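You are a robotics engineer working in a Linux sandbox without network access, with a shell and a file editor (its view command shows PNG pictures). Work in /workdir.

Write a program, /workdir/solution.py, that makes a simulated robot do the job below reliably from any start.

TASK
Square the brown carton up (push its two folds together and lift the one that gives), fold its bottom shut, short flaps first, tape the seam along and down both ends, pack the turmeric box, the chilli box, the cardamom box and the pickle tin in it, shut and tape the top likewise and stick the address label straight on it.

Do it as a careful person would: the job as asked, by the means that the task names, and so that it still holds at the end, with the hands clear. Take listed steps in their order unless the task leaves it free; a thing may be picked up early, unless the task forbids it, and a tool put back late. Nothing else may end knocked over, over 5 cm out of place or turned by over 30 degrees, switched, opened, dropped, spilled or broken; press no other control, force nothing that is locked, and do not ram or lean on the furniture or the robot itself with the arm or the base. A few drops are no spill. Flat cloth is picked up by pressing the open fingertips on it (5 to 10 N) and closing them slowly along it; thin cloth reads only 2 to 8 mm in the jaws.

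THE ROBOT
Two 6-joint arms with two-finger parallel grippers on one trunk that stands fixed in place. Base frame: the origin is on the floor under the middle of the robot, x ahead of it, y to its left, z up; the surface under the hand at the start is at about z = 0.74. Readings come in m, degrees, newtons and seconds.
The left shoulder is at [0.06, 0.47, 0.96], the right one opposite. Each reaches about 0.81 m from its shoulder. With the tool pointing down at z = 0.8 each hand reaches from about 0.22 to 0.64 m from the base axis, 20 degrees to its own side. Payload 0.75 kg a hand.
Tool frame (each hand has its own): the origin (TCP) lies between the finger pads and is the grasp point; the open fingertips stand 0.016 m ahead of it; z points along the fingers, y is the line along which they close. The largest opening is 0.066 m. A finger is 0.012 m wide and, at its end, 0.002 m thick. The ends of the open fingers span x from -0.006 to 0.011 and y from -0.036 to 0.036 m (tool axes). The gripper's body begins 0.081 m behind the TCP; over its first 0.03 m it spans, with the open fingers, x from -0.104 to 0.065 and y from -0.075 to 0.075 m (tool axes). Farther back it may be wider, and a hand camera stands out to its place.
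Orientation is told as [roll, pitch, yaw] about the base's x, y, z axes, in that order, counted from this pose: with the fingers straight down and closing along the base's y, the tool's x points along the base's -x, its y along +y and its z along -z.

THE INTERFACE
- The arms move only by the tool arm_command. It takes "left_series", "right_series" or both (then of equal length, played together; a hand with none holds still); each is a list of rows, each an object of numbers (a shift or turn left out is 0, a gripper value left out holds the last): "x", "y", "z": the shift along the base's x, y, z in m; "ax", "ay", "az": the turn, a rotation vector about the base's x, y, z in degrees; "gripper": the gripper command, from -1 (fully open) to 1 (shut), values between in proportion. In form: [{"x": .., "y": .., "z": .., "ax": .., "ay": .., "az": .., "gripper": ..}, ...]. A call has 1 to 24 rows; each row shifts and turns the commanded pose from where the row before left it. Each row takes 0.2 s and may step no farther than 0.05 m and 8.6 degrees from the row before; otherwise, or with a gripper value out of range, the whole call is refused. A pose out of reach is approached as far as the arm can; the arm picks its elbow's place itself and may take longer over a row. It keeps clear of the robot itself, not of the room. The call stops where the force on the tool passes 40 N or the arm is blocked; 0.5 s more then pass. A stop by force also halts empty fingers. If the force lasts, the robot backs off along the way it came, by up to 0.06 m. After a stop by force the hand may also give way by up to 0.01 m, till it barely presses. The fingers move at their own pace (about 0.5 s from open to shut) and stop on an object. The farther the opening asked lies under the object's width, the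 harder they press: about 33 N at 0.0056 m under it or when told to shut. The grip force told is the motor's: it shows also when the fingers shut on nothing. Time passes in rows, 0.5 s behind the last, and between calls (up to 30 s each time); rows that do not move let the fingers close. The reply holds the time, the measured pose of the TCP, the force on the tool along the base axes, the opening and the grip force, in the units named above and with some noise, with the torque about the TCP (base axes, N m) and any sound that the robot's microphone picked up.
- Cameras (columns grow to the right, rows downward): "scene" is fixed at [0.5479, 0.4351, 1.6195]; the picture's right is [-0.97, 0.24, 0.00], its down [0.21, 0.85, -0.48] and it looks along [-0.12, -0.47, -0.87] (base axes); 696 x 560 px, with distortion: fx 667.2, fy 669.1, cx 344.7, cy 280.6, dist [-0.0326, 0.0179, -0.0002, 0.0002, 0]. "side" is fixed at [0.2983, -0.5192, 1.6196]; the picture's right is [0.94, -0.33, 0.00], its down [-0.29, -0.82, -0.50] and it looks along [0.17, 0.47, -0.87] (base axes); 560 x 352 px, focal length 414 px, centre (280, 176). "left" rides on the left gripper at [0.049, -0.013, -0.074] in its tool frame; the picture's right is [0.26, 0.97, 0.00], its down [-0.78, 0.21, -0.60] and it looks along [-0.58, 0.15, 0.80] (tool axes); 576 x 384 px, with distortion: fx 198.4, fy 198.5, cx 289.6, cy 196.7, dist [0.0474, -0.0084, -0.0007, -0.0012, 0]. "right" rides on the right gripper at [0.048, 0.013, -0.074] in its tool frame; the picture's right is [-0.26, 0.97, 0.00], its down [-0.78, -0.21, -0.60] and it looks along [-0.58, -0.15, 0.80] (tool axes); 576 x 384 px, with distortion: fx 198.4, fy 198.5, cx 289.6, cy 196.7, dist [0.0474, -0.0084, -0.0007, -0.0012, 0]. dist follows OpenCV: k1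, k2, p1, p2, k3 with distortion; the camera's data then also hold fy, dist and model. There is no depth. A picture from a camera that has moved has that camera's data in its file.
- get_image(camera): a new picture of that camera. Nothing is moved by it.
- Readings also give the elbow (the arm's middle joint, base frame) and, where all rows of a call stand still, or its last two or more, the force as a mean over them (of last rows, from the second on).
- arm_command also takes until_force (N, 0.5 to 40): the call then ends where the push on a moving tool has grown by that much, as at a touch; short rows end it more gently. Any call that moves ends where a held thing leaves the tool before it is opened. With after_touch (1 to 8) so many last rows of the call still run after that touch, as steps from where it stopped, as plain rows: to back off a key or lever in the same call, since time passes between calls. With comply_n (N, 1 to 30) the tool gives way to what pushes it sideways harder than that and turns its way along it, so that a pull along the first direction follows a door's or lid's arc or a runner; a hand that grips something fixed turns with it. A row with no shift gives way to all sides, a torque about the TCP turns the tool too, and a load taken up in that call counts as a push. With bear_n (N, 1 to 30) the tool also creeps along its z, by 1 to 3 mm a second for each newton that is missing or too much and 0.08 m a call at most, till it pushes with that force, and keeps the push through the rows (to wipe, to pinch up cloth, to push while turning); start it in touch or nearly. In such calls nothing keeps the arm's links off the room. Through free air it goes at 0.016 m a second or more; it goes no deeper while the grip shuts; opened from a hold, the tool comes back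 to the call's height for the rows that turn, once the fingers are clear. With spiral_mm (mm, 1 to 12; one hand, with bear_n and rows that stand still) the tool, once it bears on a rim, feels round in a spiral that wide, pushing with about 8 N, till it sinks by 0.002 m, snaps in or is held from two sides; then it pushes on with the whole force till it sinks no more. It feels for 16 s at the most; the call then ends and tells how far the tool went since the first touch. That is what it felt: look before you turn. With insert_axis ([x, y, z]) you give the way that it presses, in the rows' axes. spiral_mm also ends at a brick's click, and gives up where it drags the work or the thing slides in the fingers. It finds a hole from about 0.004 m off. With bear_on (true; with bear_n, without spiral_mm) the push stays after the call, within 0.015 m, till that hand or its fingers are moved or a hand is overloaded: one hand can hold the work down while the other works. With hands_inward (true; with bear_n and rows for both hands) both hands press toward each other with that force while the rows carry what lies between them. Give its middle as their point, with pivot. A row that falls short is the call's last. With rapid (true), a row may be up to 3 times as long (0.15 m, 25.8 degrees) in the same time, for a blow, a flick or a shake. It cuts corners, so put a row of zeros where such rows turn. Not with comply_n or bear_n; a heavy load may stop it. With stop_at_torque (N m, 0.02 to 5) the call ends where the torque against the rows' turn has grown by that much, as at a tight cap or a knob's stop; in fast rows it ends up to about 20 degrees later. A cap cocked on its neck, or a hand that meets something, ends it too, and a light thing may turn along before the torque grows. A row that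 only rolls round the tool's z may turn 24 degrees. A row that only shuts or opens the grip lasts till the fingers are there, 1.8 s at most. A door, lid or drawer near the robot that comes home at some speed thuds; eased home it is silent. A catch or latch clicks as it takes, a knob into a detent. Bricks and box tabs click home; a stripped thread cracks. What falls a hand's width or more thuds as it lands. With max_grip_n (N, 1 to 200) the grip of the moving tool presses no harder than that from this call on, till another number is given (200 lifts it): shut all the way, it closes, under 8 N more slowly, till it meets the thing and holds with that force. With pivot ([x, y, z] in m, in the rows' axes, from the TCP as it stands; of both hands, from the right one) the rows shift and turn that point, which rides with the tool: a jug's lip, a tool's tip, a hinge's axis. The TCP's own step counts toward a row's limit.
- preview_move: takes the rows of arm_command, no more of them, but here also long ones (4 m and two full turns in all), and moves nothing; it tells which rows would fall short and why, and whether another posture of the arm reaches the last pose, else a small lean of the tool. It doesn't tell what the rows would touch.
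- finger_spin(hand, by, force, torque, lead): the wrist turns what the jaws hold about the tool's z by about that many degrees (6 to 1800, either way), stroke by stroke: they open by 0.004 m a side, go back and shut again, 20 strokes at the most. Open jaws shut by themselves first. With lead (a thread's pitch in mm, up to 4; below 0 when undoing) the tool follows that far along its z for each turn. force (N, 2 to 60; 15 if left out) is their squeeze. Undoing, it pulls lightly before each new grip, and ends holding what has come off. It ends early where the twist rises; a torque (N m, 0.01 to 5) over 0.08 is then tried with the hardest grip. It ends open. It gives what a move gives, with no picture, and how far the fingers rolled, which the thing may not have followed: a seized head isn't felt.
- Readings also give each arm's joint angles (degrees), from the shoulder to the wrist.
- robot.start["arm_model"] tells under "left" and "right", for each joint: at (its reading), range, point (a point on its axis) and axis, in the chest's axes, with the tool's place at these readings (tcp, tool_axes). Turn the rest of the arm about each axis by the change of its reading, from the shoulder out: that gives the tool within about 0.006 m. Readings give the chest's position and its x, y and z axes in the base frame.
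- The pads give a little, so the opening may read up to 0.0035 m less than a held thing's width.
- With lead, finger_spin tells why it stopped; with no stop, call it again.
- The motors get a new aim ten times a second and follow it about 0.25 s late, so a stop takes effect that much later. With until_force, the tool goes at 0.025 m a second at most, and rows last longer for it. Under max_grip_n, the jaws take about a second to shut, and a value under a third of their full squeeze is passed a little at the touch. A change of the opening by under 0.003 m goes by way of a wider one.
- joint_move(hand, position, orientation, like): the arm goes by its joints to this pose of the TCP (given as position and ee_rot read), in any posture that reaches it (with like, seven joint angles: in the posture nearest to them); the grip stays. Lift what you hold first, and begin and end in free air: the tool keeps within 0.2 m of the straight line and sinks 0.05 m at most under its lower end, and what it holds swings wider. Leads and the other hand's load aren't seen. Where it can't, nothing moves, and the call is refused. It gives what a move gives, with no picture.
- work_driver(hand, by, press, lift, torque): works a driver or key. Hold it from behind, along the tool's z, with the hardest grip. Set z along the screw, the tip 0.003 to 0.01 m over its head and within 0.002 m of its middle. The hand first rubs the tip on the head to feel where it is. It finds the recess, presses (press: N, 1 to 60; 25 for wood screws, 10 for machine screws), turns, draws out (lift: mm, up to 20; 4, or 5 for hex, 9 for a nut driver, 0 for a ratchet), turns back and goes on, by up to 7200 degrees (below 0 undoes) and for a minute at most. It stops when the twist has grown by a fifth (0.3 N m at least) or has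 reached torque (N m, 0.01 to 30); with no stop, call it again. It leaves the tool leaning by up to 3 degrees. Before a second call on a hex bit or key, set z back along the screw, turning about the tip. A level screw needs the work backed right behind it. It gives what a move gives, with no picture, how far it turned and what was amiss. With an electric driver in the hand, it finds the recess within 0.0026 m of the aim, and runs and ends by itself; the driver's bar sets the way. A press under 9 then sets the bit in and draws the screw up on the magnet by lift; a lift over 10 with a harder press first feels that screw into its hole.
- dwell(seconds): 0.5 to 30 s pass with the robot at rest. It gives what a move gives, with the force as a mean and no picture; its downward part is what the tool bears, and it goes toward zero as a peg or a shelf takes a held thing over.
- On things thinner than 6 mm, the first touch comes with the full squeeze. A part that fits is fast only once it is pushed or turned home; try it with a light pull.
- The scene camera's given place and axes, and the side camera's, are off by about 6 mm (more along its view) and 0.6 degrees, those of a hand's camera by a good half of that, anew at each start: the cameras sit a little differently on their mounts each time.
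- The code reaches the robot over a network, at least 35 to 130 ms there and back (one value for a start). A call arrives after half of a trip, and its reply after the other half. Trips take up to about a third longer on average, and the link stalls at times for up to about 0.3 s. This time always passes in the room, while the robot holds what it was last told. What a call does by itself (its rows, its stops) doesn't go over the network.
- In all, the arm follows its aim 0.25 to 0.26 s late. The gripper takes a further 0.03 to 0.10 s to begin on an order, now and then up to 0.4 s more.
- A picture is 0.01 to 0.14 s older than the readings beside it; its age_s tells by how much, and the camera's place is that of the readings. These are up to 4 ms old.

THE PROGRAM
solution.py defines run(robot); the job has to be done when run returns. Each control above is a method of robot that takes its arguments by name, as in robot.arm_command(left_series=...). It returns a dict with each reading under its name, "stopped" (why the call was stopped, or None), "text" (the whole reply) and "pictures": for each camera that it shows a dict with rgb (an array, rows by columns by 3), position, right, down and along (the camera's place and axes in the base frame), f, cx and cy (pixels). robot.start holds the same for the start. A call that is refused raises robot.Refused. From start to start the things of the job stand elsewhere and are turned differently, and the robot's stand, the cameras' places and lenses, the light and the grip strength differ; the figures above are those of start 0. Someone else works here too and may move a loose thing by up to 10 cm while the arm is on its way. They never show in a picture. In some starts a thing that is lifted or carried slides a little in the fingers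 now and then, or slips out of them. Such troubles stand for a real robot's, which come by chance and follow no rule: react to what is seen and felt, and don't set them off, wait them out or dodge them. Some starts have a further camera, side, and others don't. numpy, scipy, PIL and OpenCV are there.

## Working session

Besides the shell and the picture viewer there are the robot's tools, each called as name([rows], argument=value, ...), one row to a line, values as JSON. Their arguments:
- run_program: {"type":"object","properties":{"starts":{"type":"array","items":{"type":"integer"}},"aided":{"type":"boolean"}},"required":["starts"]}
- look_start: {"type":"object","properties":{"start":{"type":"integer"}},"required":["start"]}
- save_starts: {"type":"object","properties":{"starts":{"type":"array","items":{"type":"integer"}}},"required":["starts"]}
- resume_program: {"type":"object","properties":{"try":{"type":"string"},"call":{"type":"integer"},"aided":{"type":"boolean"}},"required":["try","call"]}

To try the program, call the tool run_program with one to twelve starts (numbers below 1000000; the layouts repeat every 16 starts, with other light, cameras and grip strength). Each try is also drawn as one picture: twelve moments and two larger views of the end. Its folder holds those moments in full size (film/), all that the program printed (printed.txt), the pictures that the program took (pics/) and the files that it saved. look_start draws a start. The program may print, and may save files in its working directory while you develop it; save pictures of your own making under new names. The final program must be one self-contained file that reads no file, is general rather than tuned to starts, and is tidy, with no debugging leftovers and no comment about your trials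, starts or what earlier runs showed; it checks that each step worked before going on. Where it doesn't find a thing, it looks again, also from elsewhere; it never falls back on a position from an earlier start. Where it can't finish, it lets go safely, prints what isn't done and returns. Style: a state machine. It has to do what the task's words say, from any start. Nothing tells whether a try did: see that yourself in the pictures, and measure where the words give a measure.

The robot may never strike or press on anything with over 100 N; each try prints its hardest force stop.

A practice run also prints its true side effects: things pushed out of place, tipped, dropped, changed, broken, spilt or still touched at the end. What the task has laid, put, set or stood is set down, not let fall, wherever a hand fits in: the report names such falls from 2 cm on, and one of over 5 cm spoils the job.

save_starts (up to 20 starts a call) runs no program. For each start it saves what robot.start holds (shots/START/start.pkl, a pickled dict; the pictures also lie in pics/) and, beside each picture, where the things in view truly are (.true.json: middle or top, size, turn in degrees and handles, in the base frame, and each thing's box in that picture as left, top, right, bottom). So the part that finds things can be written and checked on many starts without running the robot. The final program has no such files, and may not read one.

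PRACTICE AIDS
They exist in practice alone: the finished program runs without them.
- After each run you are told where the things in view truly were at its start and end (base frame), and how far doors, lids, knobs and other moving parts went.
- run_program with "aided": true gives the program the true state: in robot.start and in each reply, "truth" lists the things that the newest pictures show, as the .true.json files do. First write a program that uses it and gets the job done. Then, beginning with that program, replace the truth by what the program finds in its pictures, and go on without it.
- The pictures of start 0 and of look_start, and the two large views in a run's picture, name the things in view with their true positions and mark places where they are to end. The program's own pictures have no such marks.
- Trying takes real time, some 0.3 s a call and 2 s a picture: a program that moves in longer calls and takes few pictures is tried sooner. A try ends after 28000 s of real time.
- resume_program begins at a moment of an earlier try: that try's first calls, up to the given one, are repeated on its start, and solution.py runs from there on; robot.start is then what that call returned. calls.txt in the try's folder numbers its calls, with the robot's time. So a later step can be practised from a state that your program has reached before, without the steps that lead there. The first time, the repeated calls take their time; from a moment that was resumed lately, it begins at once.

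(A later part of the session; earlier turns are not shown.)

run_program(starts=[89,90,91,92,93,94,95,96,97,98,99,100], aided=true)

```text
start 89: the program ran to its end; ended at 1006 s after 668 calls; force stops 0; side effects: none; picture: runs/075_start89/film.png
truly, at the start (base frame, m): brown carton middle [0.477, -0.238, 0.742], turned -88.0 degrees; turmeric box middle [0.329, 0.003, 0.757], turned -82.0 degrees; brown carton inside top [0.433, -0.24, 0.828], turned -88.0 degrees; chilli box middle [0.366, 0.199, 0.757], turned -50.0 degrees; cardamom box middle [0.461, -0.011, 0.755], turned -56.0 degrees; pickle tin middle [0.49, 0.088, 0.761], turned -39.0 degrees; address label middle [0.581, -0.005, 0.815], turned -93.0 degrees; brown carton left bottom flap middle [0.386, -0.206, 0.749], turned to 0.0 degrees (shut 90.0, open 0.0); brown carton front bottom flap middle [0.384, -0.242, 0.742], turned to 0.0 degrees (shut 90.0, open 0.0); brown carton left wall middle [0.476, -0.203, 0.749], turned to 2.0 degrees (shut 90.0, open 0.0); brown carton back bottom flap middle [0.39, -0.411, 0.752], turned to 0.0 degrees (shut 90.0, open 0.0); brown carton left top flap middle [0.566, -0.2, 0.749], turned to 0.0 degrees (shut 90.0, open 0.0); brown carton back wall middle [0.483, -0.408, 0.752], turned to 178.0 degrees (shut 90.0, open 0.0); brown carton front top flap middle [0.571, -0.235, 0.742], turned to 0.0 degrees (shut 90.0, open 0.0); brown carton right bottom flap middle [0.395, -0.446, 0.745], turned to -0.0 degrees (shut 90.0, open 0.0); brown carton right wall middle [0.485, -0.443, 0.745], turned to 2.0 degrees (shut 90.0, open 0.0)
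truly, at the end (base frame, m): brown carton middle [0.508, -0.105, 0.792], turned -64.0 degrees; address label middle [0.393, -0.147, 0.845], turned -154.0 degrees; brown carton right top flap middle [0.465, -0.218, 0.838], turned to 91.6 degrees (shut 90.0, open 0.0); brown carton back top flap middle [0.394, -0.169, 0.843], turned to 90.2 degrees (shut 90.0, open 0.0)
truly, parts that move: brown carton left bottom flap turns from 90 (shut) to 0 (open) degrees: 0 at the start, 0 to 94.3 on the way, 89.7 at the end; brown carton front bottom flap turns from 90 (shut) to 0 (open) degrees: 0 at the start, 0 to 90.3 on the way, 90 at the end; brown carton left wall turns from 90 (shut) to 0 (open) degrees: 2 at the start, 2 to 135 on the way, 87.7 at the end; brown carton back bottom flap turns from 90 (shut) to 0 (open) degrees: 0 at the start, 0 to 90.3 on the way, 90.1 at the end; brown carton left top flap turns from 90 (shut) to 0 (open) degrees: 0 at the start, 0 to 94.2 on the way, 90 at the end; brown carton back wall turns from 90 (shut) to 0 (open) degrees: 178 at the start, 45 to 178 on the way, 92.3 at the end; brown carton front top flap turns from 90 (shut) to 0 (open) degrees: 0 at the start, -0.4 to 90.3 on the way, 90.2 at the end; brown carton right bottom flap turns from 90 (shut) to 0 (open) degrees: -0 at the start, -0 to 172 on the way, 89.7 at the end
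The job is done.

start 90: the program ran to its end; ended at 947 s after 669 calls; force stops 0; side effects: none; picture: runs/075_start90/film.png
truly, at the start (base frame, m): brown carton middle [0.39, -0.166, 0.742], turned -80.0 degrees; turmeric box middle [0.323, 0.043, 0.757], turned 47.0 degrees; brown carton inside top [0.346, -0.174, 0.828], turned -80.0 degrees; chilli box middle [0.364, 0.286, 0.757], turned 94.0 degrees; cardamom box middle [0.481, 0.057, 0.755], turned -59.0 degrees; pickle tin middle [0.34, 0.173, 0.761], turned -124.0 degrees; address label middle [0.621, 0.108, 0.815], turned -113.0 degrees; brown carton left bottom flap middle [0.296, -0.148, 0.749], turned to 0.0 degrees (shut 90.0, open 0.0); brown carton left wall middle [0.384, -0.132, 0.749], turned to 2.0 degrees (shut 90.0, open 0.0); brown carton front bottom flap middle [0.298, -0.183, 0.742], turned to 0.0 degrees (shut 90.0, open 0.0); brown carton left top flap middle [0.473, -0.116, 0.749], turned to 0.0 degrees (shut 90.0, open 0.0); brown carton front top flap middle [0.483, -0.15, 0.742], turned to 0.0 degrees (shut 90.0, open 0.0); brown carton back bottom flap middle [0.328, -0.35, 0.752], turned to 0.0 degrees (shut 90.0, open 0.0); brown carton back wall middle [0.42, -0.334, 0.752], turned to 178.0 degrees (shut 90.0, open 0.0); brown carton back top flap middle [0.512, -0.317, 0.752], turned to 0.0 degrees (shut 90.0, open 0.0); brown carton right bottom flap middle [0.337, -0.384, 0.745], turned to -0.0 degrees (shut 90.0, open 0.0)
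truly, at the end (base frame, m): brown carton middle [0.515, -0.099, 0.792], turned -64.0 degrees; address label middle [0.404, -0.156, 0.845], turned -154.0 degrees; brown carton right top flap middle [0.471, -0.21, 0.838], turned to 90.9 degrees (shut 90.0, open 0.0); brown carton back top flap middle [0.399, -0.159, 0.843], turned to 90.2 degrees (shut 90.0, open 0.0)
truly, parts that move: brown carton left bottom flap turns from 90 (shut) to 0 (open) degrees: 0 at the start, 0 to 94.8 on the way, 89.7 at the end; brown carton left wall turns from 90 (shut) to 0 (open) degrees: 2 at the start, 2 to 135 on the way, 88.6 at the end; brown carton front bottom flap turns from 90 (shut) to 0 (open) degrees: 0 at the start, -0.2 to 90.3 on the way, 90 at the end; brown carton left top flap turns from 90 (shut) to 0 (open) degrees: 0 at the start, 0 to 94.7 on the way, 90 at the end; brown carton front top flap turns from 90 (shut) to 0 (open) degrees: 0 at the start, -1.1 to 90.3 on the way, 90.2 at the end; brown carton back bottom flap turns from 90 (shut) to 0 (open) degrees: 0 at the start, -1.2 to 90.3 on the way, 90.1 at the end; brown carton back wall turns from 90 (shut) to 0 (open) degrees: 178 at the start, 45 to 178 on the way, 91.4 at the end; brown carton back top flap turns from 90 (shut) to 0 (open) degrees: 0 at the start, -0.2 to 90.3 on the way, 90.2 at the end
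The job is done.

start 91: the program ran to its end; ended at 1034 s after 723 calls; force stops 0; side effects: none; picture: runs/075_start91/film.png
truly, at the start (base frame, m): brown carton middle [0.446, -0.085, 0.742], turned -90.0 degrees; turmeric box middle [0.285, 0.101, 0.757], turned -86.0 degrees; brown carton inside top [0.401, -0.085, 0.828], turned -90.0 degrees; chilli box middle [0.465, 0.156, 0.757], turned -125.0 degrees; cardamom box middle [0.471, 0.298, 0.755], turned 8.0 degrees; pickle tin middle [0.367, 0.317, 0.761], turned -64.0 degrees; address label middle [0.566, 0.165, 0.815], turned -90.0 degrees; label feeder middle [0.592, 0.165, 0.777], turned -90.0 degrees; brown carton left bottom flap middle [0.356, -0.05, 0.749], turned to 0.0 degrees (shut 90.0, open 0.0); brown carton front bottom flap middle [0.352, -0.085, 0.742], turned to 0.0 degrees (shut 90.0, open 0.0); brown carton left wall middle [0.446, -0.05, 0.749], turned to 2.0 degrees (shut 90.0, open 0.0); brown carton back bottom flap middle [0.352, -0.255, 0.752], turned to 0.0 degrees (shut 90.0, open 0.0); brown carton back wall middle [0.446, -0.255, 0.752], turned to 178.0 degrees (shut 90.0, open 0.0); brown carton right bottom flap middle [0.356, -0.29, 0.745], turned to -0.0 degrees (shut 90.0, open 0.0); brown carton left top flap middle [0.536, -0.05, 0.749], turned to 0.0 degrees (shut 90.0, open 0.0); brown carton front top flap middle [0.54, -0.085, 0.742], turned to 0.0 degrees (shut 90.0, open 0.0)
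truly, at the end (base frame, m): brown carton middle [0.519, -0.106, 0.792], turned -61.0 degrees; address label middle [0.403, -0.169, 0.845], turned -151.0 degrees; red tape gun middle [0.448, -0.501, 0.769], turned 5.0 degrees; brown carton right top flap middle [0.481, -0.216, 0.838], turned to 91.2 degrees (shut 90.0, open 0.0); brown carton back top flap middle [0.404, -0.168, 0.843], turned to 90.2 degrees (shut 90.0, open 0.0)
truly, parts that move: brown carton left bottom flap turns from 90 (shut) to 0 (open) degrees: 0 at the start, 0 to 128.5 on the way, 89.7 at the end; brown carton front bottom flap turns from 90 (shut) to 0 (open) degrees: 0 at the start, -1.5 to 90.3 on the way, 90 at the end; brown carton left wall turns from 90 (shut) to 0 (open) degrees: 2 at the start, 2 to 135 on the way, 90.1 at the end; brown carton back bottom flap turns from 90 (shut) to 0 (open) degrees: 0 at the start, -1.3 to 90.3 on the way, 90 at the end; brown carton back wall turns from 90 (shut) to 0 (open) degrees: 178 at the start, 45 to 178 on the way, 89.9 at the end; brown carton right bottom flap turns from 90 (shut) to 0 (open) degrees: -0 at the start, -0 to 172 on the way, 89.7 at the end; brown carton left top flap turns from 90 (shut) to 0 (open) degrees: 0 at the start, 0 to 95 on the way, 89.9 at the end; brown carton front top flap turns from 90 (shut) to 0 (open) degrees: 0 at the start, -0.4 to 90.3 on the way, 90.2 at the end
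Trouble in shut: the carton is not in sight.
The job is done.

start 92: the program ran to its end; ended at 1001 s after 714 calls; force stops 0; side effects: none; picture: runs/075_start92/film.png
truly, at the start (base frame, m): brown carton middle [0.446, -0.235, 0.742], turned -90.0 degrees; turmeric box middle [0.336, -0.058, 0.757], turned -23.0 degrees; brown carton inside top [0.401, -0.235, 0.828], turned -90.0 degrees; chilli box middle [0.376, 0.054, 0.757], turned -87.0 degrees; cardamom box middle [0.472, -0.069, 0.755], turned 82.0 degrees; pickle tin middle [0.397, 0.166, 0.761], turned 62.0 degrees; address label middle [0.566, 0.015, 0.815], turned -90.0 degrees; brown carton front bottom flap middle [0.352, -0.235, 0.742], turned to 0.0 degrees (shut 90.0, open 0.0); brown carton left bottom flap middle [0.356, -0.2, 0.749], turned to 0.0 degrees (shut 90.0, open 0.0); brown carton left wall middle [0.446, -0.2, 0.749], turned to 2.0 degrees (shut 90.0, open 0.0); brown carton back bottom flap middle [0.352, -0.405, 0.752], turned to 0.0 degrees (shut 90.0, open 0.0); brown carton back wall middle [0.446, -0.405, 0.752], turned to 178.0 degrees (shut 90.0, open 0.0); brown carton left top flap middle [0.536, -0.2, 0.749], turned to 0.0 degrees (shut 90.0, open 0.0); brown carton front top flap middle [0.54, -0.235, 0.742], turned to 0.0 degrees (shut 90.0, open 0.0); brown carton right bottom flap middle [0.356, -0.44, 0.745], turned to -0.0 degrees (shut 90.0, open 0.0); brown carton right wall middle [0.446, -0.44, 0.745], turned to 2.0 degrees (shut 90.0, open 0.0)
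truly, at the end (base frame, m): brown carton middle [0.513, -0.096, 0.792], turned -62.0 degrees; address label middle [0.391, -0.146, 0.845], turned -151.0 degrees; brown carton right top flap middle [0.473, -0.207, 0.839], turned to 90.5 degrees (shut 90.0, open 0.0)
truly, parts that move: brown carton front bottom flap turns from 90 (shut) to 0 (open) degrees: 0 at the start, -0.6 to 90.3 on the way, 90 at the end; brown carton left bottom flap turns from 90 (shut) to 0 (open) degrees: 0 at the start, 0 to 94.7 on the way, 89.7 at the end; brown carton left wall turns from 90 (shut) to 0 (open) degrees: 2 at the start, 2 to 135 on the way, 89.6 at the end; brown carton back bottom flap turns from 90 (shut) to 0 (open) degrees: 0 at the start, -1.7 to 90.3 on the way, 90.1 at the end; brown carton back wall turns from 90 (shut) to 0 (open) degrees: 178 at the start, 45 to 178 on the way, 90.4 at the end; brown carton left top flap turns from 90 (shut) to 0 (open) degrees: 0 at the start, 0 to 94.2 on the way, 90 at the end; brown carton front top flap turns from 90 (shut) to 0 (open) degrees: 0 at the start, -1.9 to 90.3 on the way, 90.2 at the end; brown carton right bottom flap turns from 90 (shut) to 0 (open) degrees: -0 at the start, -0 to 172 on the way, 89.7 at the end
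The job is done.

start 93: the program ran to its end; ended at 1036 s after 715 calls; force stops 0; side effects: none; picture: runs/075_start93/film.png
truly, at the start (base frame, m): brown carton middle [0.462, -0.131, 0.742], turned -91.0 degrees; turmeric box middle [0.346, 0.12, 0.757], turned 4.0 degrees; brown carton inside top [0.418, -0.13, 0.828], turned -91.0 degrees; chilli box middle [0.375, 0.249, 0.757], turned 23.0 degrees; cardamom box middle [0.474, 0.049, 0.755], turned -159.0 degrees; pickle tin middle [0.547, 0.3, 0.761], turned 117.0 degrees; address label middle [0.582, 0.139, 0.815], turned -82.0 degrees; brown carton left bottom flap middle [0.373, -0.095, 0.749], turned to 0.0 degrees (shut 90.0, open 0.0); brown carton front bottom flap middle [0.368, -0.13, 0.742], turned to 0.0 degrees (shut 90.0, open 0.0); brown carton left wall middle [0.463, -0.096, 0.749], turned to 2.0 degrees (shut 90.0, open 0.0); brown carton back bottom flap middle [0.366, -0.3, 0.752], turned to 0.0 degrees (shut 90.0, open 0.0); brown carton left top flap middle [0.553, -0.097, 0.749], turned to 0.0 degrees (shut 90.0, open 0.0); brown carton front top flap middle [0.556, -0.132, 0.742], turned to 0.0 degrees (shut 90.0, open 0.0); brown carton back wall middle [0.46, -0.301, 0.752], turned to 178.0 degrees (shut 90.0, open 0.0); brown carton right bottom flap middle [0.369, -0.335, 0.745], turned to -0.0 degrees (shut 90.0, open 0.0); brown carton right wall middle [0.459, -0.336, 0.745], turned to 2.0 degrees (shut 90.0, open 0.0)
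truly, at the end (base frame, m): brown carton middle [0.513, -0.103, 0.792], turned -64.0 degrees; address label middle [0.397, -0.162, 0.845], turned -155.0 degrees; brown carton right top flap middle [0.47, -0.215, 0.838], turned to 91.3 degrees (shut 90.0, open 0.0); brown carton back top flap middle [0.398, -0.165, 0.843], turned to 90.3 degrees (shut 90.0, open 0.0)
truly, parts that move: brown carton left bottom flap turns from 90 (shut) to 0 (open) degrees: 0 at the start, 0 to 94.5 on the way, 89.7 at the end; brown carton front bottom flap turns from 90 (shut) to 0 (open) degrees: 0 at the start, -0.4 to 90.3 on the way, 90 at the end; brown carton left wall turns from 90 (shut) to 0 (open) degrees: 2 at the start, 2 to 135 on the way, 88 at the end; brown carton back bottom flap turns from 90 (shut) to 0 (open) degrees: 0 at the start, -0.2 to 90.3 on the way, 90.1 at the end; brown carton left top flap turns from 90 (shut) to 0 (open) degrees: 0 at the start, 0 to 94.9 on the way, 90 at the end; brown carton front top flap turns from 90 (shut) to 0 (open) degrees: 0 at the start, -0.8 to 90.3 on the way, 90.2 at the end; brown carton back wall turns from 90 (shut) to 0 (open) degrees: 178 at the start, 45 to 178 on the way, 92 at the end; brown carton right bottom flap turns from 90 (shut) to 0 (open) degrees: -0 at the start, -0 to 172 on the way, 89.7 at the end
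Trouble in tape: a move was stopped.
The job is done.

start 94: the program ran to its end; ended at 1047 s after 710 calls; force stops 0; side effects: none; picture: runs/075_start94/film.png
truly, at the start (base frame, m): brown carton middle [0.449, -0.202, 0.742], turned -75.0 degrees; turmeric box middle [0.373, 0.025, 0.757], turned 98.0 degrees; brown carton inside top [0.406, -0.213, 0.828], turned -75.0 degrees; chilli box middle [0.344, 0.161, 0.757], turned -138.0 degrees; cardamom box middle [0.48, 0.088, 0.755], turned -82.0 degrees; pickle tin middle [0.521, 0.216, 0.761], turned -166.0 degrees; address label middle [0.621, 0.057, 0.815], turned -119.0 degrees; brown carton left bottom flap middle [0.353, -0.191, 0.749], turned to 0.0 degrees (shut 90.0, open 0.0); brown carton front bottom flap middle [0.359, -0.226, 0.742], turned to 0.0 degrees (shut 90.0, open 0.0); brown carton left wall middle [0.44, -0.168, 0.749], turned to 2.0 degrees (shut 90.0, open 0.0); brown carton left top flap middle [0.527, -0.144, 0.749], turned to 0.0 degrees (shut 90.0, open 0.0); brown carton front top flap middle [0.54, -0.177, 0.742], turned to 0.0 degrees (shut 90.0, open 0.0); brown carton back bottom flap middle [0.403, -0.39, 0.752], turned to 0.0 degrees (shut 90.0, open 0.0); brown carton back wall middle [0.494, -0.366, 0.752], turned to 178.0 degrees (shut 90.0, open 0.0); brown carton back top flap middle [0.584, -0.341, 0.752], turned to 0.0 degrees (shut 90.0, open 0.0)
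truly, at the end (base frame, m): brown carton middle [0.508, -0.101, 0.792], turned -64.0 degrees; address label middle [0.392, -0.16, 0.845], turned -152.0 degrees; brown carton right top flap middle [0.465, -0.212, 0.836], turned to 94.6 degrees (shut 90.0, open 0.0); brown carton back top flap middle [0.393, -0.162, 0.843], turned to 90.2 degrees (shut 90.0, open 0.0)
truly, parts that move: brown carton left bottom flap turns from 90 (shut) to 0 (open) degrees: 0 at the start, 0 to 94.7 on the way, 89.7 at the end; brown carton front bottom flap turns from 90 (shut) to 0 (open) degrees: 0 at the start, -0.3 to 90.3 on the way, 90.1 at the end; brown carton left wall turns from 90 (shut) to 0 (open) degrees: 2 at the start, 2 to 135 on the way, 88.7 at the end; brown carton left top flap turns from 90 (shut) to 0 (open) degrees: 0 at the start, 0 to 94.6 on the way, 89.9 at the end; brown carton front top flap turns from 90 (shut) to 0 (open) degrees: 0 at the start, -1.1 to 90.3 on the way, 90.2 at the end; brown carton back bottom flap turns from 90 (shut) to 0 (open) degrees: 0 at the start, 0 to 90.3 on the way, 90 at the end; brown carton back wall turns from 90 (shut) to 0 (open) degrees: 178 at the start, 45 to 178 on the way, 91.3 at the end; brown carton back top flap turns from 90 (shut) to 0 (open) degrees: 0 at the start, 0 to 90.3 on the way, 90.2 at the end
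Trouble in pack: a move was stopped.
The job is done.

start 95: the program ran to its end; ended at 933 s after 633 calls; force stops 0; side effects: none; picture: runs/075_start95/film.png
truly, at the start (base frame, m): brown carton middle [0.403, -0.124, 0.742], turned -78.0 degrees; turmeric box middle [0.382, 0.075, 0.757], turned 25.0 degrees; brown carton inside top [0.359, -0.133, 0.828], turned -78.0 degrees; chilli box middle [0.39, 0.241, 0.757], turned -168.0 degrees; cardamom box middle [0.561, 0.114, 0.755], turned 73.0 degrees; pickle tin middle [0.496, 0.277, 0.761], turned -88.0 degrees; address label middle [0.593, 0.255, 0.815], turned -94.0 degrees; brown carton left bottom flap middle [0.308, -0.108, 0.749], turned to 0.0 degrees (shut 90.0, open 0.0); brown carton front bottom flap middle [0.311, -0.143, 0.742], turned to 0.0 degrees (shut 90.0, open 0.0); brown carton left wall middle [0.396, -0.09, 0.749], turned to 2.0 degrees (shut 90.0, open 0.0); brown carton back bottom flap middle [0.345, -0.31, 0.752], turned to 0.0 degrees (shut 90.0, open 0.0); brown carton left top flap middle [0.484, -0.072, 0.749], turned to 0.0 degrees (shut 90.0, open 0.0); brown carton back wall middle [0.437, -0.291, 0.752], turned to 178.0 degrees (shut 90.0, open 0.0); brown carton front top flap middle [0.495, -0.105, 0.742], turned to 0.0 degrees (shut 90.0, open 0.0); brown carton back top flap middle [0.529, -0.272, 0.752], turned to 0.0 degrees (shut 90.0, open 0.0); label feeder middle [0.619, 0.253, 0.777], turned -94.0 degrees
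truly, at the end (base frame, m): brown carton middle [0.522, -0.11, 0.792], turned -62.0 degrees; address label middle [0.413, -0.172, 0.845], turned -148.0 degrees; brown carton right top flap middle [0.483, -0.223, 0.837], turned to 92.3 degrees (shut 90.0, open 0.0); brown carton back top flap middle [0.409, -0.175, 0.843], turned to 90.1 degrees (shut 90.0, open 0.0)
truly, parts that move: brown carton left bottom flap turns from 90 (shut) to 0 (open) degrees: 0 at the start, 0 to 94.2 on the way, 89.7 at the end; brown carton front bottom flap turns from 90 (shut) to 0 (open) degrees: 0 at the start, -0.2 to 90.3 on the way, 90 at the end; brown carton left wall turns from 90 (shut) to 0 (open) degrees: 2 at the start, 2 to 135 on the way, 88.6 at the end; brown carton back bottom flap turns from 90 (shut) to 0 (open) degrees: 0 at the start, 0 to 90.3 on the way, 90 at the end; brown carton left top flap turns from 90 (shut) to 0 (open) degrees: 0 at the start, 0 to 94.7 on the way, 89.9 at the end; brown carton back wall turns from 90 (shut) to 0 (open) degrees: 178 at the start, 45 to 178 on the way, 91.4 at the end; brown carton front top flap turns from 90 (shut) to 0 (open) degrees: 0 at the start, -0.3 to 90.3 on the way, 90.2 at the end; brown carton back top flap turns from 90 (shut) to 0 (open) degrees: 0 at the start, -0.3 to 90.3 on the way, 90.1 at the end
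The job is done.

start 96: the program ran to its end; ended at 991 s after 659 calls; force stops 0; side effects: none; picture: runs/075_start96/film.png
truly, at the start (base frame, m): brown carton middle [0.446, -0.085, 0.742], turned -90.0 degrees; turmeric box middle [0.313, 0.108, 0.757], turned -90.0 degrees; brown carton inside top [0.401, -0.085, 0.828], turned -90.0 degrees; chilli box middle [0.371, 0.229, 0.757], turned -142.0 degrees; cardamom box middle [0.453, 0.101, 0.755], turned 70.0 degrees; pickle tin middle [0.473, 0.26, 0.761], turned 174.0 degrees; address label middle [0.566, 0.165, 0.815], turned -90.0 degrees; brown carton left bottom flap middle [0.356, -0.05, 0.749], turned to 0.0 degrees (shut 90.0, open 0.0); brown carton front bottom flap middle [0.352, -0.085, 0.742], turned to 0.0 degrees (shut 90.0, open 0.0); brown carton left wall middle [0.446, -0.05, 0.749], turned to 2.0 degrees (shut 90.0, open 0.0); brown carton back bottom flap middle [0.352, -0.255, 0.752], turned to 0.0 degrees (shut 90.0, open 0.0); label feeder middle [0.592, 0.165, 0.777], turned -90.0 degrees; brown carton right bottom flap middle [0.356, -0.29, 0.745], turned to -0.0 degrees (shut 90.0, open 0.0); brown carton back wall middle [0.446, -0.255, 0.752], turned to 178.0 degrees (shut 90.0, open 0.0); brown carton left top flap middle [0.536, -0.05, 0.749], turned to 0.0 degrees (shut 90.0, open 0.0); brown carton front top flap middle [0.54, -0.085, 0.742], turned to 0.0 degrees (shut 90.0, open 0.0)
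truly, at the end (base frame, m): brown carton middle [0.505, -0.097, 0.792], turned -64.0 degrees; address label middle [0.39, -0.159, 0.845], turned -154.0 degrees; brown carton right top flap middle [0.462, -0.209, 0.838], turned to 91.3 degrees (shut 90.0, open 0.0); red tape gun middle [0.448, -0.507, 0.769], turned 9.0 degrees; brown carton back top flap middle [0.391, -0.16, 0.843], turned to 90.1 degrees (shut 90.0, open 0.0)
truly, parts that move: brown carton left bottom flap turns from 90 (shut) to 0 (open) degrees: 0 at the start, 0 to 94.3 on the way, 89.7 at the end; brown carton front bottom flap turns from 90 (shut) to 0 (open) degrees: 0 at the start, -0.5 to 90.3 on the way, 90 at the end; brown carton left wall turns from 90 (shut) to 0 (open) degrees: 2 at the start, 2 to 135 on the way, 87.7 at the end; brown carton back bottom flap turns from 90 (shut) to 0 (open) degrees: 0 at the start, 0 to 90.3 on the way, 90 at the end; brown carton right bottom flap turns from 90 (shut) to 0 (open) degrees: -0 at the start, -0 to 172 on the way, 89.7 at the end; brown carton back wall turns from 90 (shut) to 0 (open) degrees: 178 at the start, 45 to 178 on the way, 92.3 at the end; brown carton left top flap turns from 90 (shut) to 0 (open) degrees: 0 at the start, 0 to 94.2 on the way, 89.9 at the end; brown carton front top flap turns from 90 (shut) to 0 (open) degrees: 0 at the start, -0.8 to 90.3 on the way, 90.2 at the end
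The job is done.

start 97: the program ran to its end; ended at 1034 s after 704 calls; force stops 0; side effects: none; picture: runs/075_start97/film.png
truly, at the start (base frame, m): brown carton middle [0.46, -0.231, 0.742], turned -92.0 degrees; turmeric box middle [0.382, 0.225, 0.757], turned -31.0 degrees; brown carton inside top [0.415, -0.229, 0.828], turned -92.0 degrees; chilli box middle [0.388, 0.072, 0.757], turned 30.0 degrees; cardamom box middle [0.539, 0.222, 0.755], turned 149.0 degrees; pickle tin middle [0.383, -0.047, 0.761], turned 126.0 degrees; address label middle [0.578, 0.038, 0.815], turned -89.0 degrees; brown carton left bottom flap middle [0.371, -0.192, 0.749], turned to 0.0 degrees (shut 90.0, open 0.0); brown carton front bottom flap middle [0.366, -0.227, 0.742], turned to 0.0 degrees (shut 90.0, open 0.0); brown carton left wall middle [0.461, -0.196, 0.749], turned to 2.0 degrees (shut 90.0, open 0.0); brown carton left top flap middle [0.551, -0.199, 0.749], turned to 0.0 degrees (shut 90.0, open 0.0); brown carton front top flap middle [0.554, -0.235, 0.742], turned to 0.0 degrees (shut 90.0, open 0.0); brown carton back bottom flap middle [0.359, -0.397, 0.752], turned to 0.0 degrees (shut 90.0, open 0.0); brown carton back wall middle [0.453, -0.401, 0.752], turned to 178.0 degrees (shut 90.0, open 0.0); brown carton right bottom flap middle [0.362, -0.432, 0.745], turned to -0.0 degrees (shut 90.0, open 0.0); brown carton right wall middle [0.452, -0.436, 0.745], turned to 2.0 degrees (shut 90.0, open 0.0)
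truly, at the end (base frame, m): brown carton middle [0.512, -0.102, 0.792], turned -64.0 degrees; address label middle [0.393, -0.16, 0.845], turned -156.0 degrees; brown carton right top flap middle [0.468, -0.213, 0.838], turned to 91.3 degrees (shut 90.0, open 0.0); brown carton back top flap middle [0.396, -0.163, 0.843], turned to 90.2 degrees (shut 90.0, open 0.0)
truly, parts that move: brown carton left bottom flap turns from 90 (shut) to 0 (open) degrees: 0 at the start, 0 to 94.4 on the way, 89.7 at the end; brown carton front bottom flap turns from 90 (shut) to 0 (open) degrees: 0 at the start, -0.3 to 90.3 on the way, 90 at the end; brown carton left wall turns from 90 (shut) to 0 (open) degrees: 2 at the start, 2 to 135 on the way, 88.5 at the end; brown carton left top flap turns from 90 (shut) to 0 (open) degrees: 0 at the start, 0 to 94.3 on the way, 89.9 at the end; brown carton front top flap turns from 90 (shut) to 0 (open) degrees: 0 at the start, -1.5 to 90.3 on the way, 90.2 at the end; brown carton back bottom flap turns from 90 (shut) to 0 (open) degrees: 0 at the start, 0 to 90.3 on the way, 90 at the end; brown carton back wall turns from 90 (shut) to 0 (open) degrees: 178 at the start, 45 to 178 on the way, 91.5 at the end; brown carton right bottom flap turns from 90 (shut) to 0 (open) degrees: -0 at the start, -0 to 172 on the way, 89.7 at the end
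The job is done.

start 98: the program ran to its end; ended at 1000 s after 676 calls; force stops 0; side effects: none; picture: runs/075_start98/film.png
truly, at the start (base frame, m): brown carton middle [0.496, -0.185, 0.742], turned -90.0 degrees; turmeric box middle [0.35, -0.007, 0.757], turned 166.0 degrees; brown carton inside top [0.451, -0.185, 0.828], turned -90.0 degrees; chilli box middle [0.399, 0.149, 0.757], turned -157.0 degrees; cardamom box middle [0.501, 0.02, 0.755], turned -80.0 degrees; pickle tin middle [0.51, 0.212, 0.761], turned 25.0 degrees; address label middle [0.616, 0.065, 0.815], turned -90.0 degrees; brown carton left bottom flap middle [0.406, -0.15, 0.749], turned to 0.0 degrees (shut 90.0, open 0.0); brown carton front bottom flap middle [0.402, -0.185, 0.742], turned to 0.0 degrees (shut 90.0, open 0.0); brown carton left wall middle [0.496, -0.15, 0.749], turned to 2.0 degrees (shut 90.0, open 0.0); brown carton back bottom flap middle [0.402, -0.355, 0.752], turned to 0.0 degrees (shut 90.0, open 0.0); brown carton right bottom flap middle [0.406, -0.39, 0.745], turned to -0.0 degrees (shut 90.0, open 0.0); brown carton left top flap middle [0.586, -0.15, 0.749], turned to 0.0 degrees (shut 90.0, open 0.0); brown carton back wall middle [0.496, -0.355, 0.752], turned to 178.0 degrees (shut 90.0, open 0.0); brown carton front top flap middle [0.59, -0.185, 0.742], turned to 0.0 degrees (shut 90.0, open 0.0); brown carton right wall middle [0.496, -0.39, 0.745], turned to 2.0 degrees (shut 90.0, open 0.0)
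truly, at the end (base frame, m): brown carton middle [0.512, -0.103, 0.792], turned -64.0 degrees; address label middle [0.398, -0.16, 0.845], turned -155.0 degrees; brown carton right top flap middle [0.468, -0.215, 0.838], turned to 90.9 degrees (shut 90.0, open 0.0); brown carton back top flap middle [0.397, -0.166, 0.843], turned to 90.1 degrees (shut 90.0, open 0.0)
truly, parts that move: brown carton left bottom flap turns from 90 (shut) to 0 (open) degrees: 0 at the start, 0 to 94.6 on the way, 89.7 at the end; brown carton front bottom flap turns from 90 (shut) to 0 (open) degrees: 0 at the start, -0.3 to 90.3 on the way, 90.1 at the end; brown carton left wall turns from 90 (shut) to 0 (open) degrees: 2 at the start, 2 to 135 on the way, 87.8 at the end; brown carton back bottom flap turns from 90 (shut) to 0 (open) degrees: 0 at the start, 0 to 90.3 on the way, 90 at the end; brown carton right bottom flap turns from 90 (shut) to 0 (open) degrees: -0 at the start, -0 to 172 on the way, 89.7 at the end; brown carton left top flap turns from 90 (shut) to 0 (open) degrees: 0 at the start, 0 to 94.9 on the way, 89.9 at the end; brown carton back wall turns from 90 (shut) to 0 (open) degrees: 178 at the start, 45 to 178 on the way, 92.2 at the end; brown carton front top flap turns from 90 (shut) to 0 (open) degrees: 0 at the start, 0 to 90.3 on the way, 90.2 at the end
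The job is done.

start 99: the program ran to its end; ended at 1029 s after 692 calls; force stops 0; side effects: none; picture: runs/075_start99/film.png
truly, at the start (base frame, m): brown carton middle [0.509, -0.007, 0.742], turned -90.0 degrees; turmeric box middle [0.318, 0.113, 0.757], turned -31.0 degrees; brown carton inside top [0.464, -0.007, 0.828], turned -90.0 degrees; chilli box middle [0.377, 0.314, 0.757], turned -90.0 degrees; cardamom box middle [0.412, 0.184, 0.755], turned -91.0 degrees; pickle tin middle [0.616, 0.351, 0.761], turned -14.0 degrees; address label middle [0.539, 0.225, 0.815], turned -91.0 degrees; brown carton front bottom flap middle [0.415, -0.007, 0.742], turned to 0.0 degrees (shut 90.0, open 0.0); brown carton left bottom flap middle [0.419, 0.028, 0.749], turned to 0.0 degrees (shut 90.0, open 0.0); brown carton back bottom flap middle [0.417, -0.177, 0.752], turned to 0.0 degrees (shut 90.0, open 0.0); label feeder middle [0.565, 0.225, 0.777], turned -91.0 degrees; brown carton left wall middle [0.509, 0.028, 0.749], turned to 2.0 degrees (shut 90.0, open 0.0); brown carton back wall middle [0.511, -0.177, 0.752], turned to 178.0 degrees (shut 90.0, open 0.0); brown carton front top flap middle [0.603, -0.006, 0.742], turned to 0.0 degrees (shut 90.0, open 0.0); brown carton left top flap middle [0.599, 0.029, 0.749], turned to 0.0 degrees (shut 90.0, open 0.0); brown carton back top flap middle [0.604, -0.176, 0.752], turned to 0.0 degrees (shut 90.0, open 0.0)
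truly, at the end (base frame, m): brown carton middle [0.512, -0.099, 0.792], turned -64.0 degrees; address label middle [0.397, -0.162, 0.845], turned -154.0 degrees; brown carton right top flap middle [0.468, -0.211, 0.836], turned to 94.7 degrees (shut 90.0, open 0.0); brown carton back top flap middle [0.397, -0.162, 0.843], turned to 90.1 degrees (shut 90.0, open 0.0)
truly, parts that move: brown carton front bottom flap turns from 90 (shut) to 0 (open) degrees: 0 at the start, 0 to 90.3 on the way, 90 at the end; brown carton left bottom flap turns from 90 (shut) to 0 (open) degrees: 0 at the start, 0 to 95 on the way, 89.7 at the end; brown carton back bottom flap turns from 90 (shut) to 0 (open) degrees: 0 at the start, 0 to 90.3 on the way, 90 at the end; brown carton left wall turns from 90 (shut) to 0 (open) degrees: 2 at the start, 2 to 135 on the way, 87.8 at the end; brown carton back wall turns from 90 (shut) to 0 (open) degrees: 178 at the start, 45 to 178 on the way, 92.2 at the end; brown carton front top flap turns from 90 (shut) to 0 (open) degrees: 0 at the start, 0 to 90.3 on the way, 90.2 at the end; brown carton left top flap turns from 90 (shut) to 0 (open) degrees: 0 at the start, 0 to 94.3 on the way, 89.9 at the end; brown carton back top flap turns from 90 (shut) to 0 (open) degrees: 0 at the start, -1.1 to 90.3 on the way, 90.1 at the end
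The job is done.

start 100: the program ran to its end; ended at 1178 s after 805 calls; force stops 0; side effects: none; picture: runs/075_start100/film.png
truly, at the start (base frame, m): brown carton middle [0.514, -0.186, 0.742], turned -94.0 degrees; turmeric box middle [0.446, 0.02, 0.757], turned -6.0 degrees; brown carton inside top [0.47, -0.183, 0.828], turned -94.0 degrees; chilli box middle [0.438, 0.157, 0.757], turned 25.0 degrees; cardamom box middle [0.547, 0.028, 0.755], turned -98.0 degrees; pickle tin middle [0.507, 0.291, 0.761], turned -64.0 degrees; address label middle [0.657, 0.147, 0.815], turned -63.0 degrees; brown carton front bottom flap middle [0.421, -0.18, 0.742], turned to 0.0 degrees (shut 90.0, open 0.0); brown carton left bottom flap middle [0.427, -0.145, 0.749], turned to 0.0 degrees (shut 90.0, open 0.0); brown carton back bottom flap middle [0.41, -0.35, 0.752], turned to 0.0 degrees (shut 90.0, open 0.0); brown carton right bottom flap middle [0.412, -0.385, 0.745], turned to -0.0 degrees (shut 90.0, open 0.0); brown carton left wall middle [0.516, -0.151, 0.749], turned to 2.0 degrees (shut 90.0, open 0.0); brown carton back wall middle [0.503, -0.356, 0.752], turned to 178.0 degrees (shut 90.0, open 0.0); brown carton right wall middle [0.501, -0.391, 0.745], turned to 2.0 degrees (shut 90.0, open 0.0); brown carton left top flap middle [0.606, -0.157, 0.749], turned to 0.0 degrees (shut 90.0, open 0.0); brown carton front top flap middle [0.608, -0.192, 0.742], turned to 0.0 degrees (shut 90.0, open 0.0)
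truly, at the end (base frame, m): brown carton middle [0.512, -0.104, 0.792], turned -63.0 degrees; address label middle [0.395, -0.165, 0.845], turned -154.0 degrees; brown carton right top flap middle [0.472, -0.214, 0.838], turned to 91.0 degrees (shut 90.0, open 0.0); brown carton back top flap middle [0.397, -0.165, 0.843], turned to 90.1 degrees (shut 90.0, open 0.0)
truly, parts that move: brown carton front bottom flap turns from 90 (shut) to 0 (open) degrees: 0 at the start, -0.3 to 90.3 on the way, 90 at the end; brown carton left bottom flap turns from 90 (shut) to 0 (open) degrees: 0 at the start, 0 to 94.7 on the way, 89.7 at the end; brown carton back bottom flap turns from 90 (shut) to 0 (open) degrees: 0 at the start, -0.6 to 90.3 on the way, 90 at the end; brown carton right bottom flap turns from 90 (shut) to 0 (open) degrees: -0 at the start, -0 to 172 on the way, 89.8 at the end; brown carton left wall turns from 90 (shut) to 0 (open) degrees: 2 at the start, 2 to 135 on the way, 89.4 at the end; brown carton back wall turns from 90 (shut) to 0 (open) degrees: 178 at the start, 45 to 178 on the way, 90.6 at the end; brown carton right wall turns from 90 (shut) to 0 (open) degrees: 2 at the start, 2 to 135 on the way, 89.4 at the end; brown carton left top flap turns from 90 (shut) to 0 (open) degrees: 0 at the start, 0 to 94.5 on the way, 89.9 at the end
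No tape on the left end.
The job is done.
```

```bash
cd /workdir && ls && wc -l src/*.py && python3 dev/le.py 075 2>&1 | tail -30
```

```text
__pycache__
bak
dev
pics
runs
shots
solution.py
src
start0
v
   143 src/10_geometry.py
   419 src/20_arms.py
   318 src/30_things.py
   306 src/40_sight.py
   157 src/50_bench.py
   786 src/60_job.py
   226 src/70_states.py
  2355 total
0 110 75_90 57 w [21.6, 22.1, 21.9] back [2, 15] [356, -64]
0 110 75_91 57 w [21.7, 21.7, 21.7] back [2, 17] [349, -68]
0 112 75_100 58 w [21.8, 21.9, 21.9] back [6, 8] [369, -77]
0 112 75_89 56 w [22.0, 22.0, 22.0] back [3, 10] [349, -64]
0 112 75_92 56 w [19.7, 19.7, 19.7] back [2, 3] [355, -59]
0 112 75_95 56 w [21.9, 21.9, 21.9] back [4, 5] [355, -68]
0 112 75_96 57 w [21.8, 21.8, 21.8] back [2, 11] [352, -61]
0 112 75_97 56 w [21.8, 21.8, 22.0] back [4, 11] [363, -62]
0 112 75_98 54 w [21.1, 20.9, 21.2] back [2, 14] [348, -64]
0 112 75_99 39 w [19.9, 19.9, 19.9] back [1, 10] [351, -74]
0 115 75_93 53 w [21.8, 21.8, 21.8] back [8, 9] [358, -64]
0 115 75_94 0 w [21.7, 21.7, 22.3] back [5, 16] [354, -68]
1 62 75_92 90 w [21.6, 21.9, 22.6] back [3, 12] [368, -21]
1 62 75_96 90 w [21.8, 22.3, 23.0] back [5, 18] [380, -15]
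1 110 75_90 90 w [21.7, 22.8, 23.6] back [6, 21] [379, -18]
1 112 75_100 90 w [21.6, 23.6, 25.1] back [11, 26] [373, -24]
1 112 75_89 90 w [21.9, 21.7, 23.4] back [2, 12] [377, -21]
1 112 75_91 90 w [20.1, 20.1, 20.1] back [3, 5] [372, -22]
1 112 75_93 90 w [20.5, 21.0, 21.7] back [4, 12] [383, -20]
1 112 75_94 20 w [21.6, 22.1, 23.3] back [1, 14] [375, -19]
1 112 75_95 90 w [20.0, 20.0, 20.0] back [2, 12] [377, -21]
1 112 75_98 90 w [19.8, 21.0, 23.0] back [4, 18] [379, -20]
1 112 75_99 90 w [21.6, 22.2, 23.8] back [3, 15] [381, -20]
1 115 75_100 90 w [21.6, 22.8, 24.4] back [4, 18] [373, -24]
1 115 75_97 90 w [21.8, 22.0, 23.4] back [2, 14] [376, -18]
```

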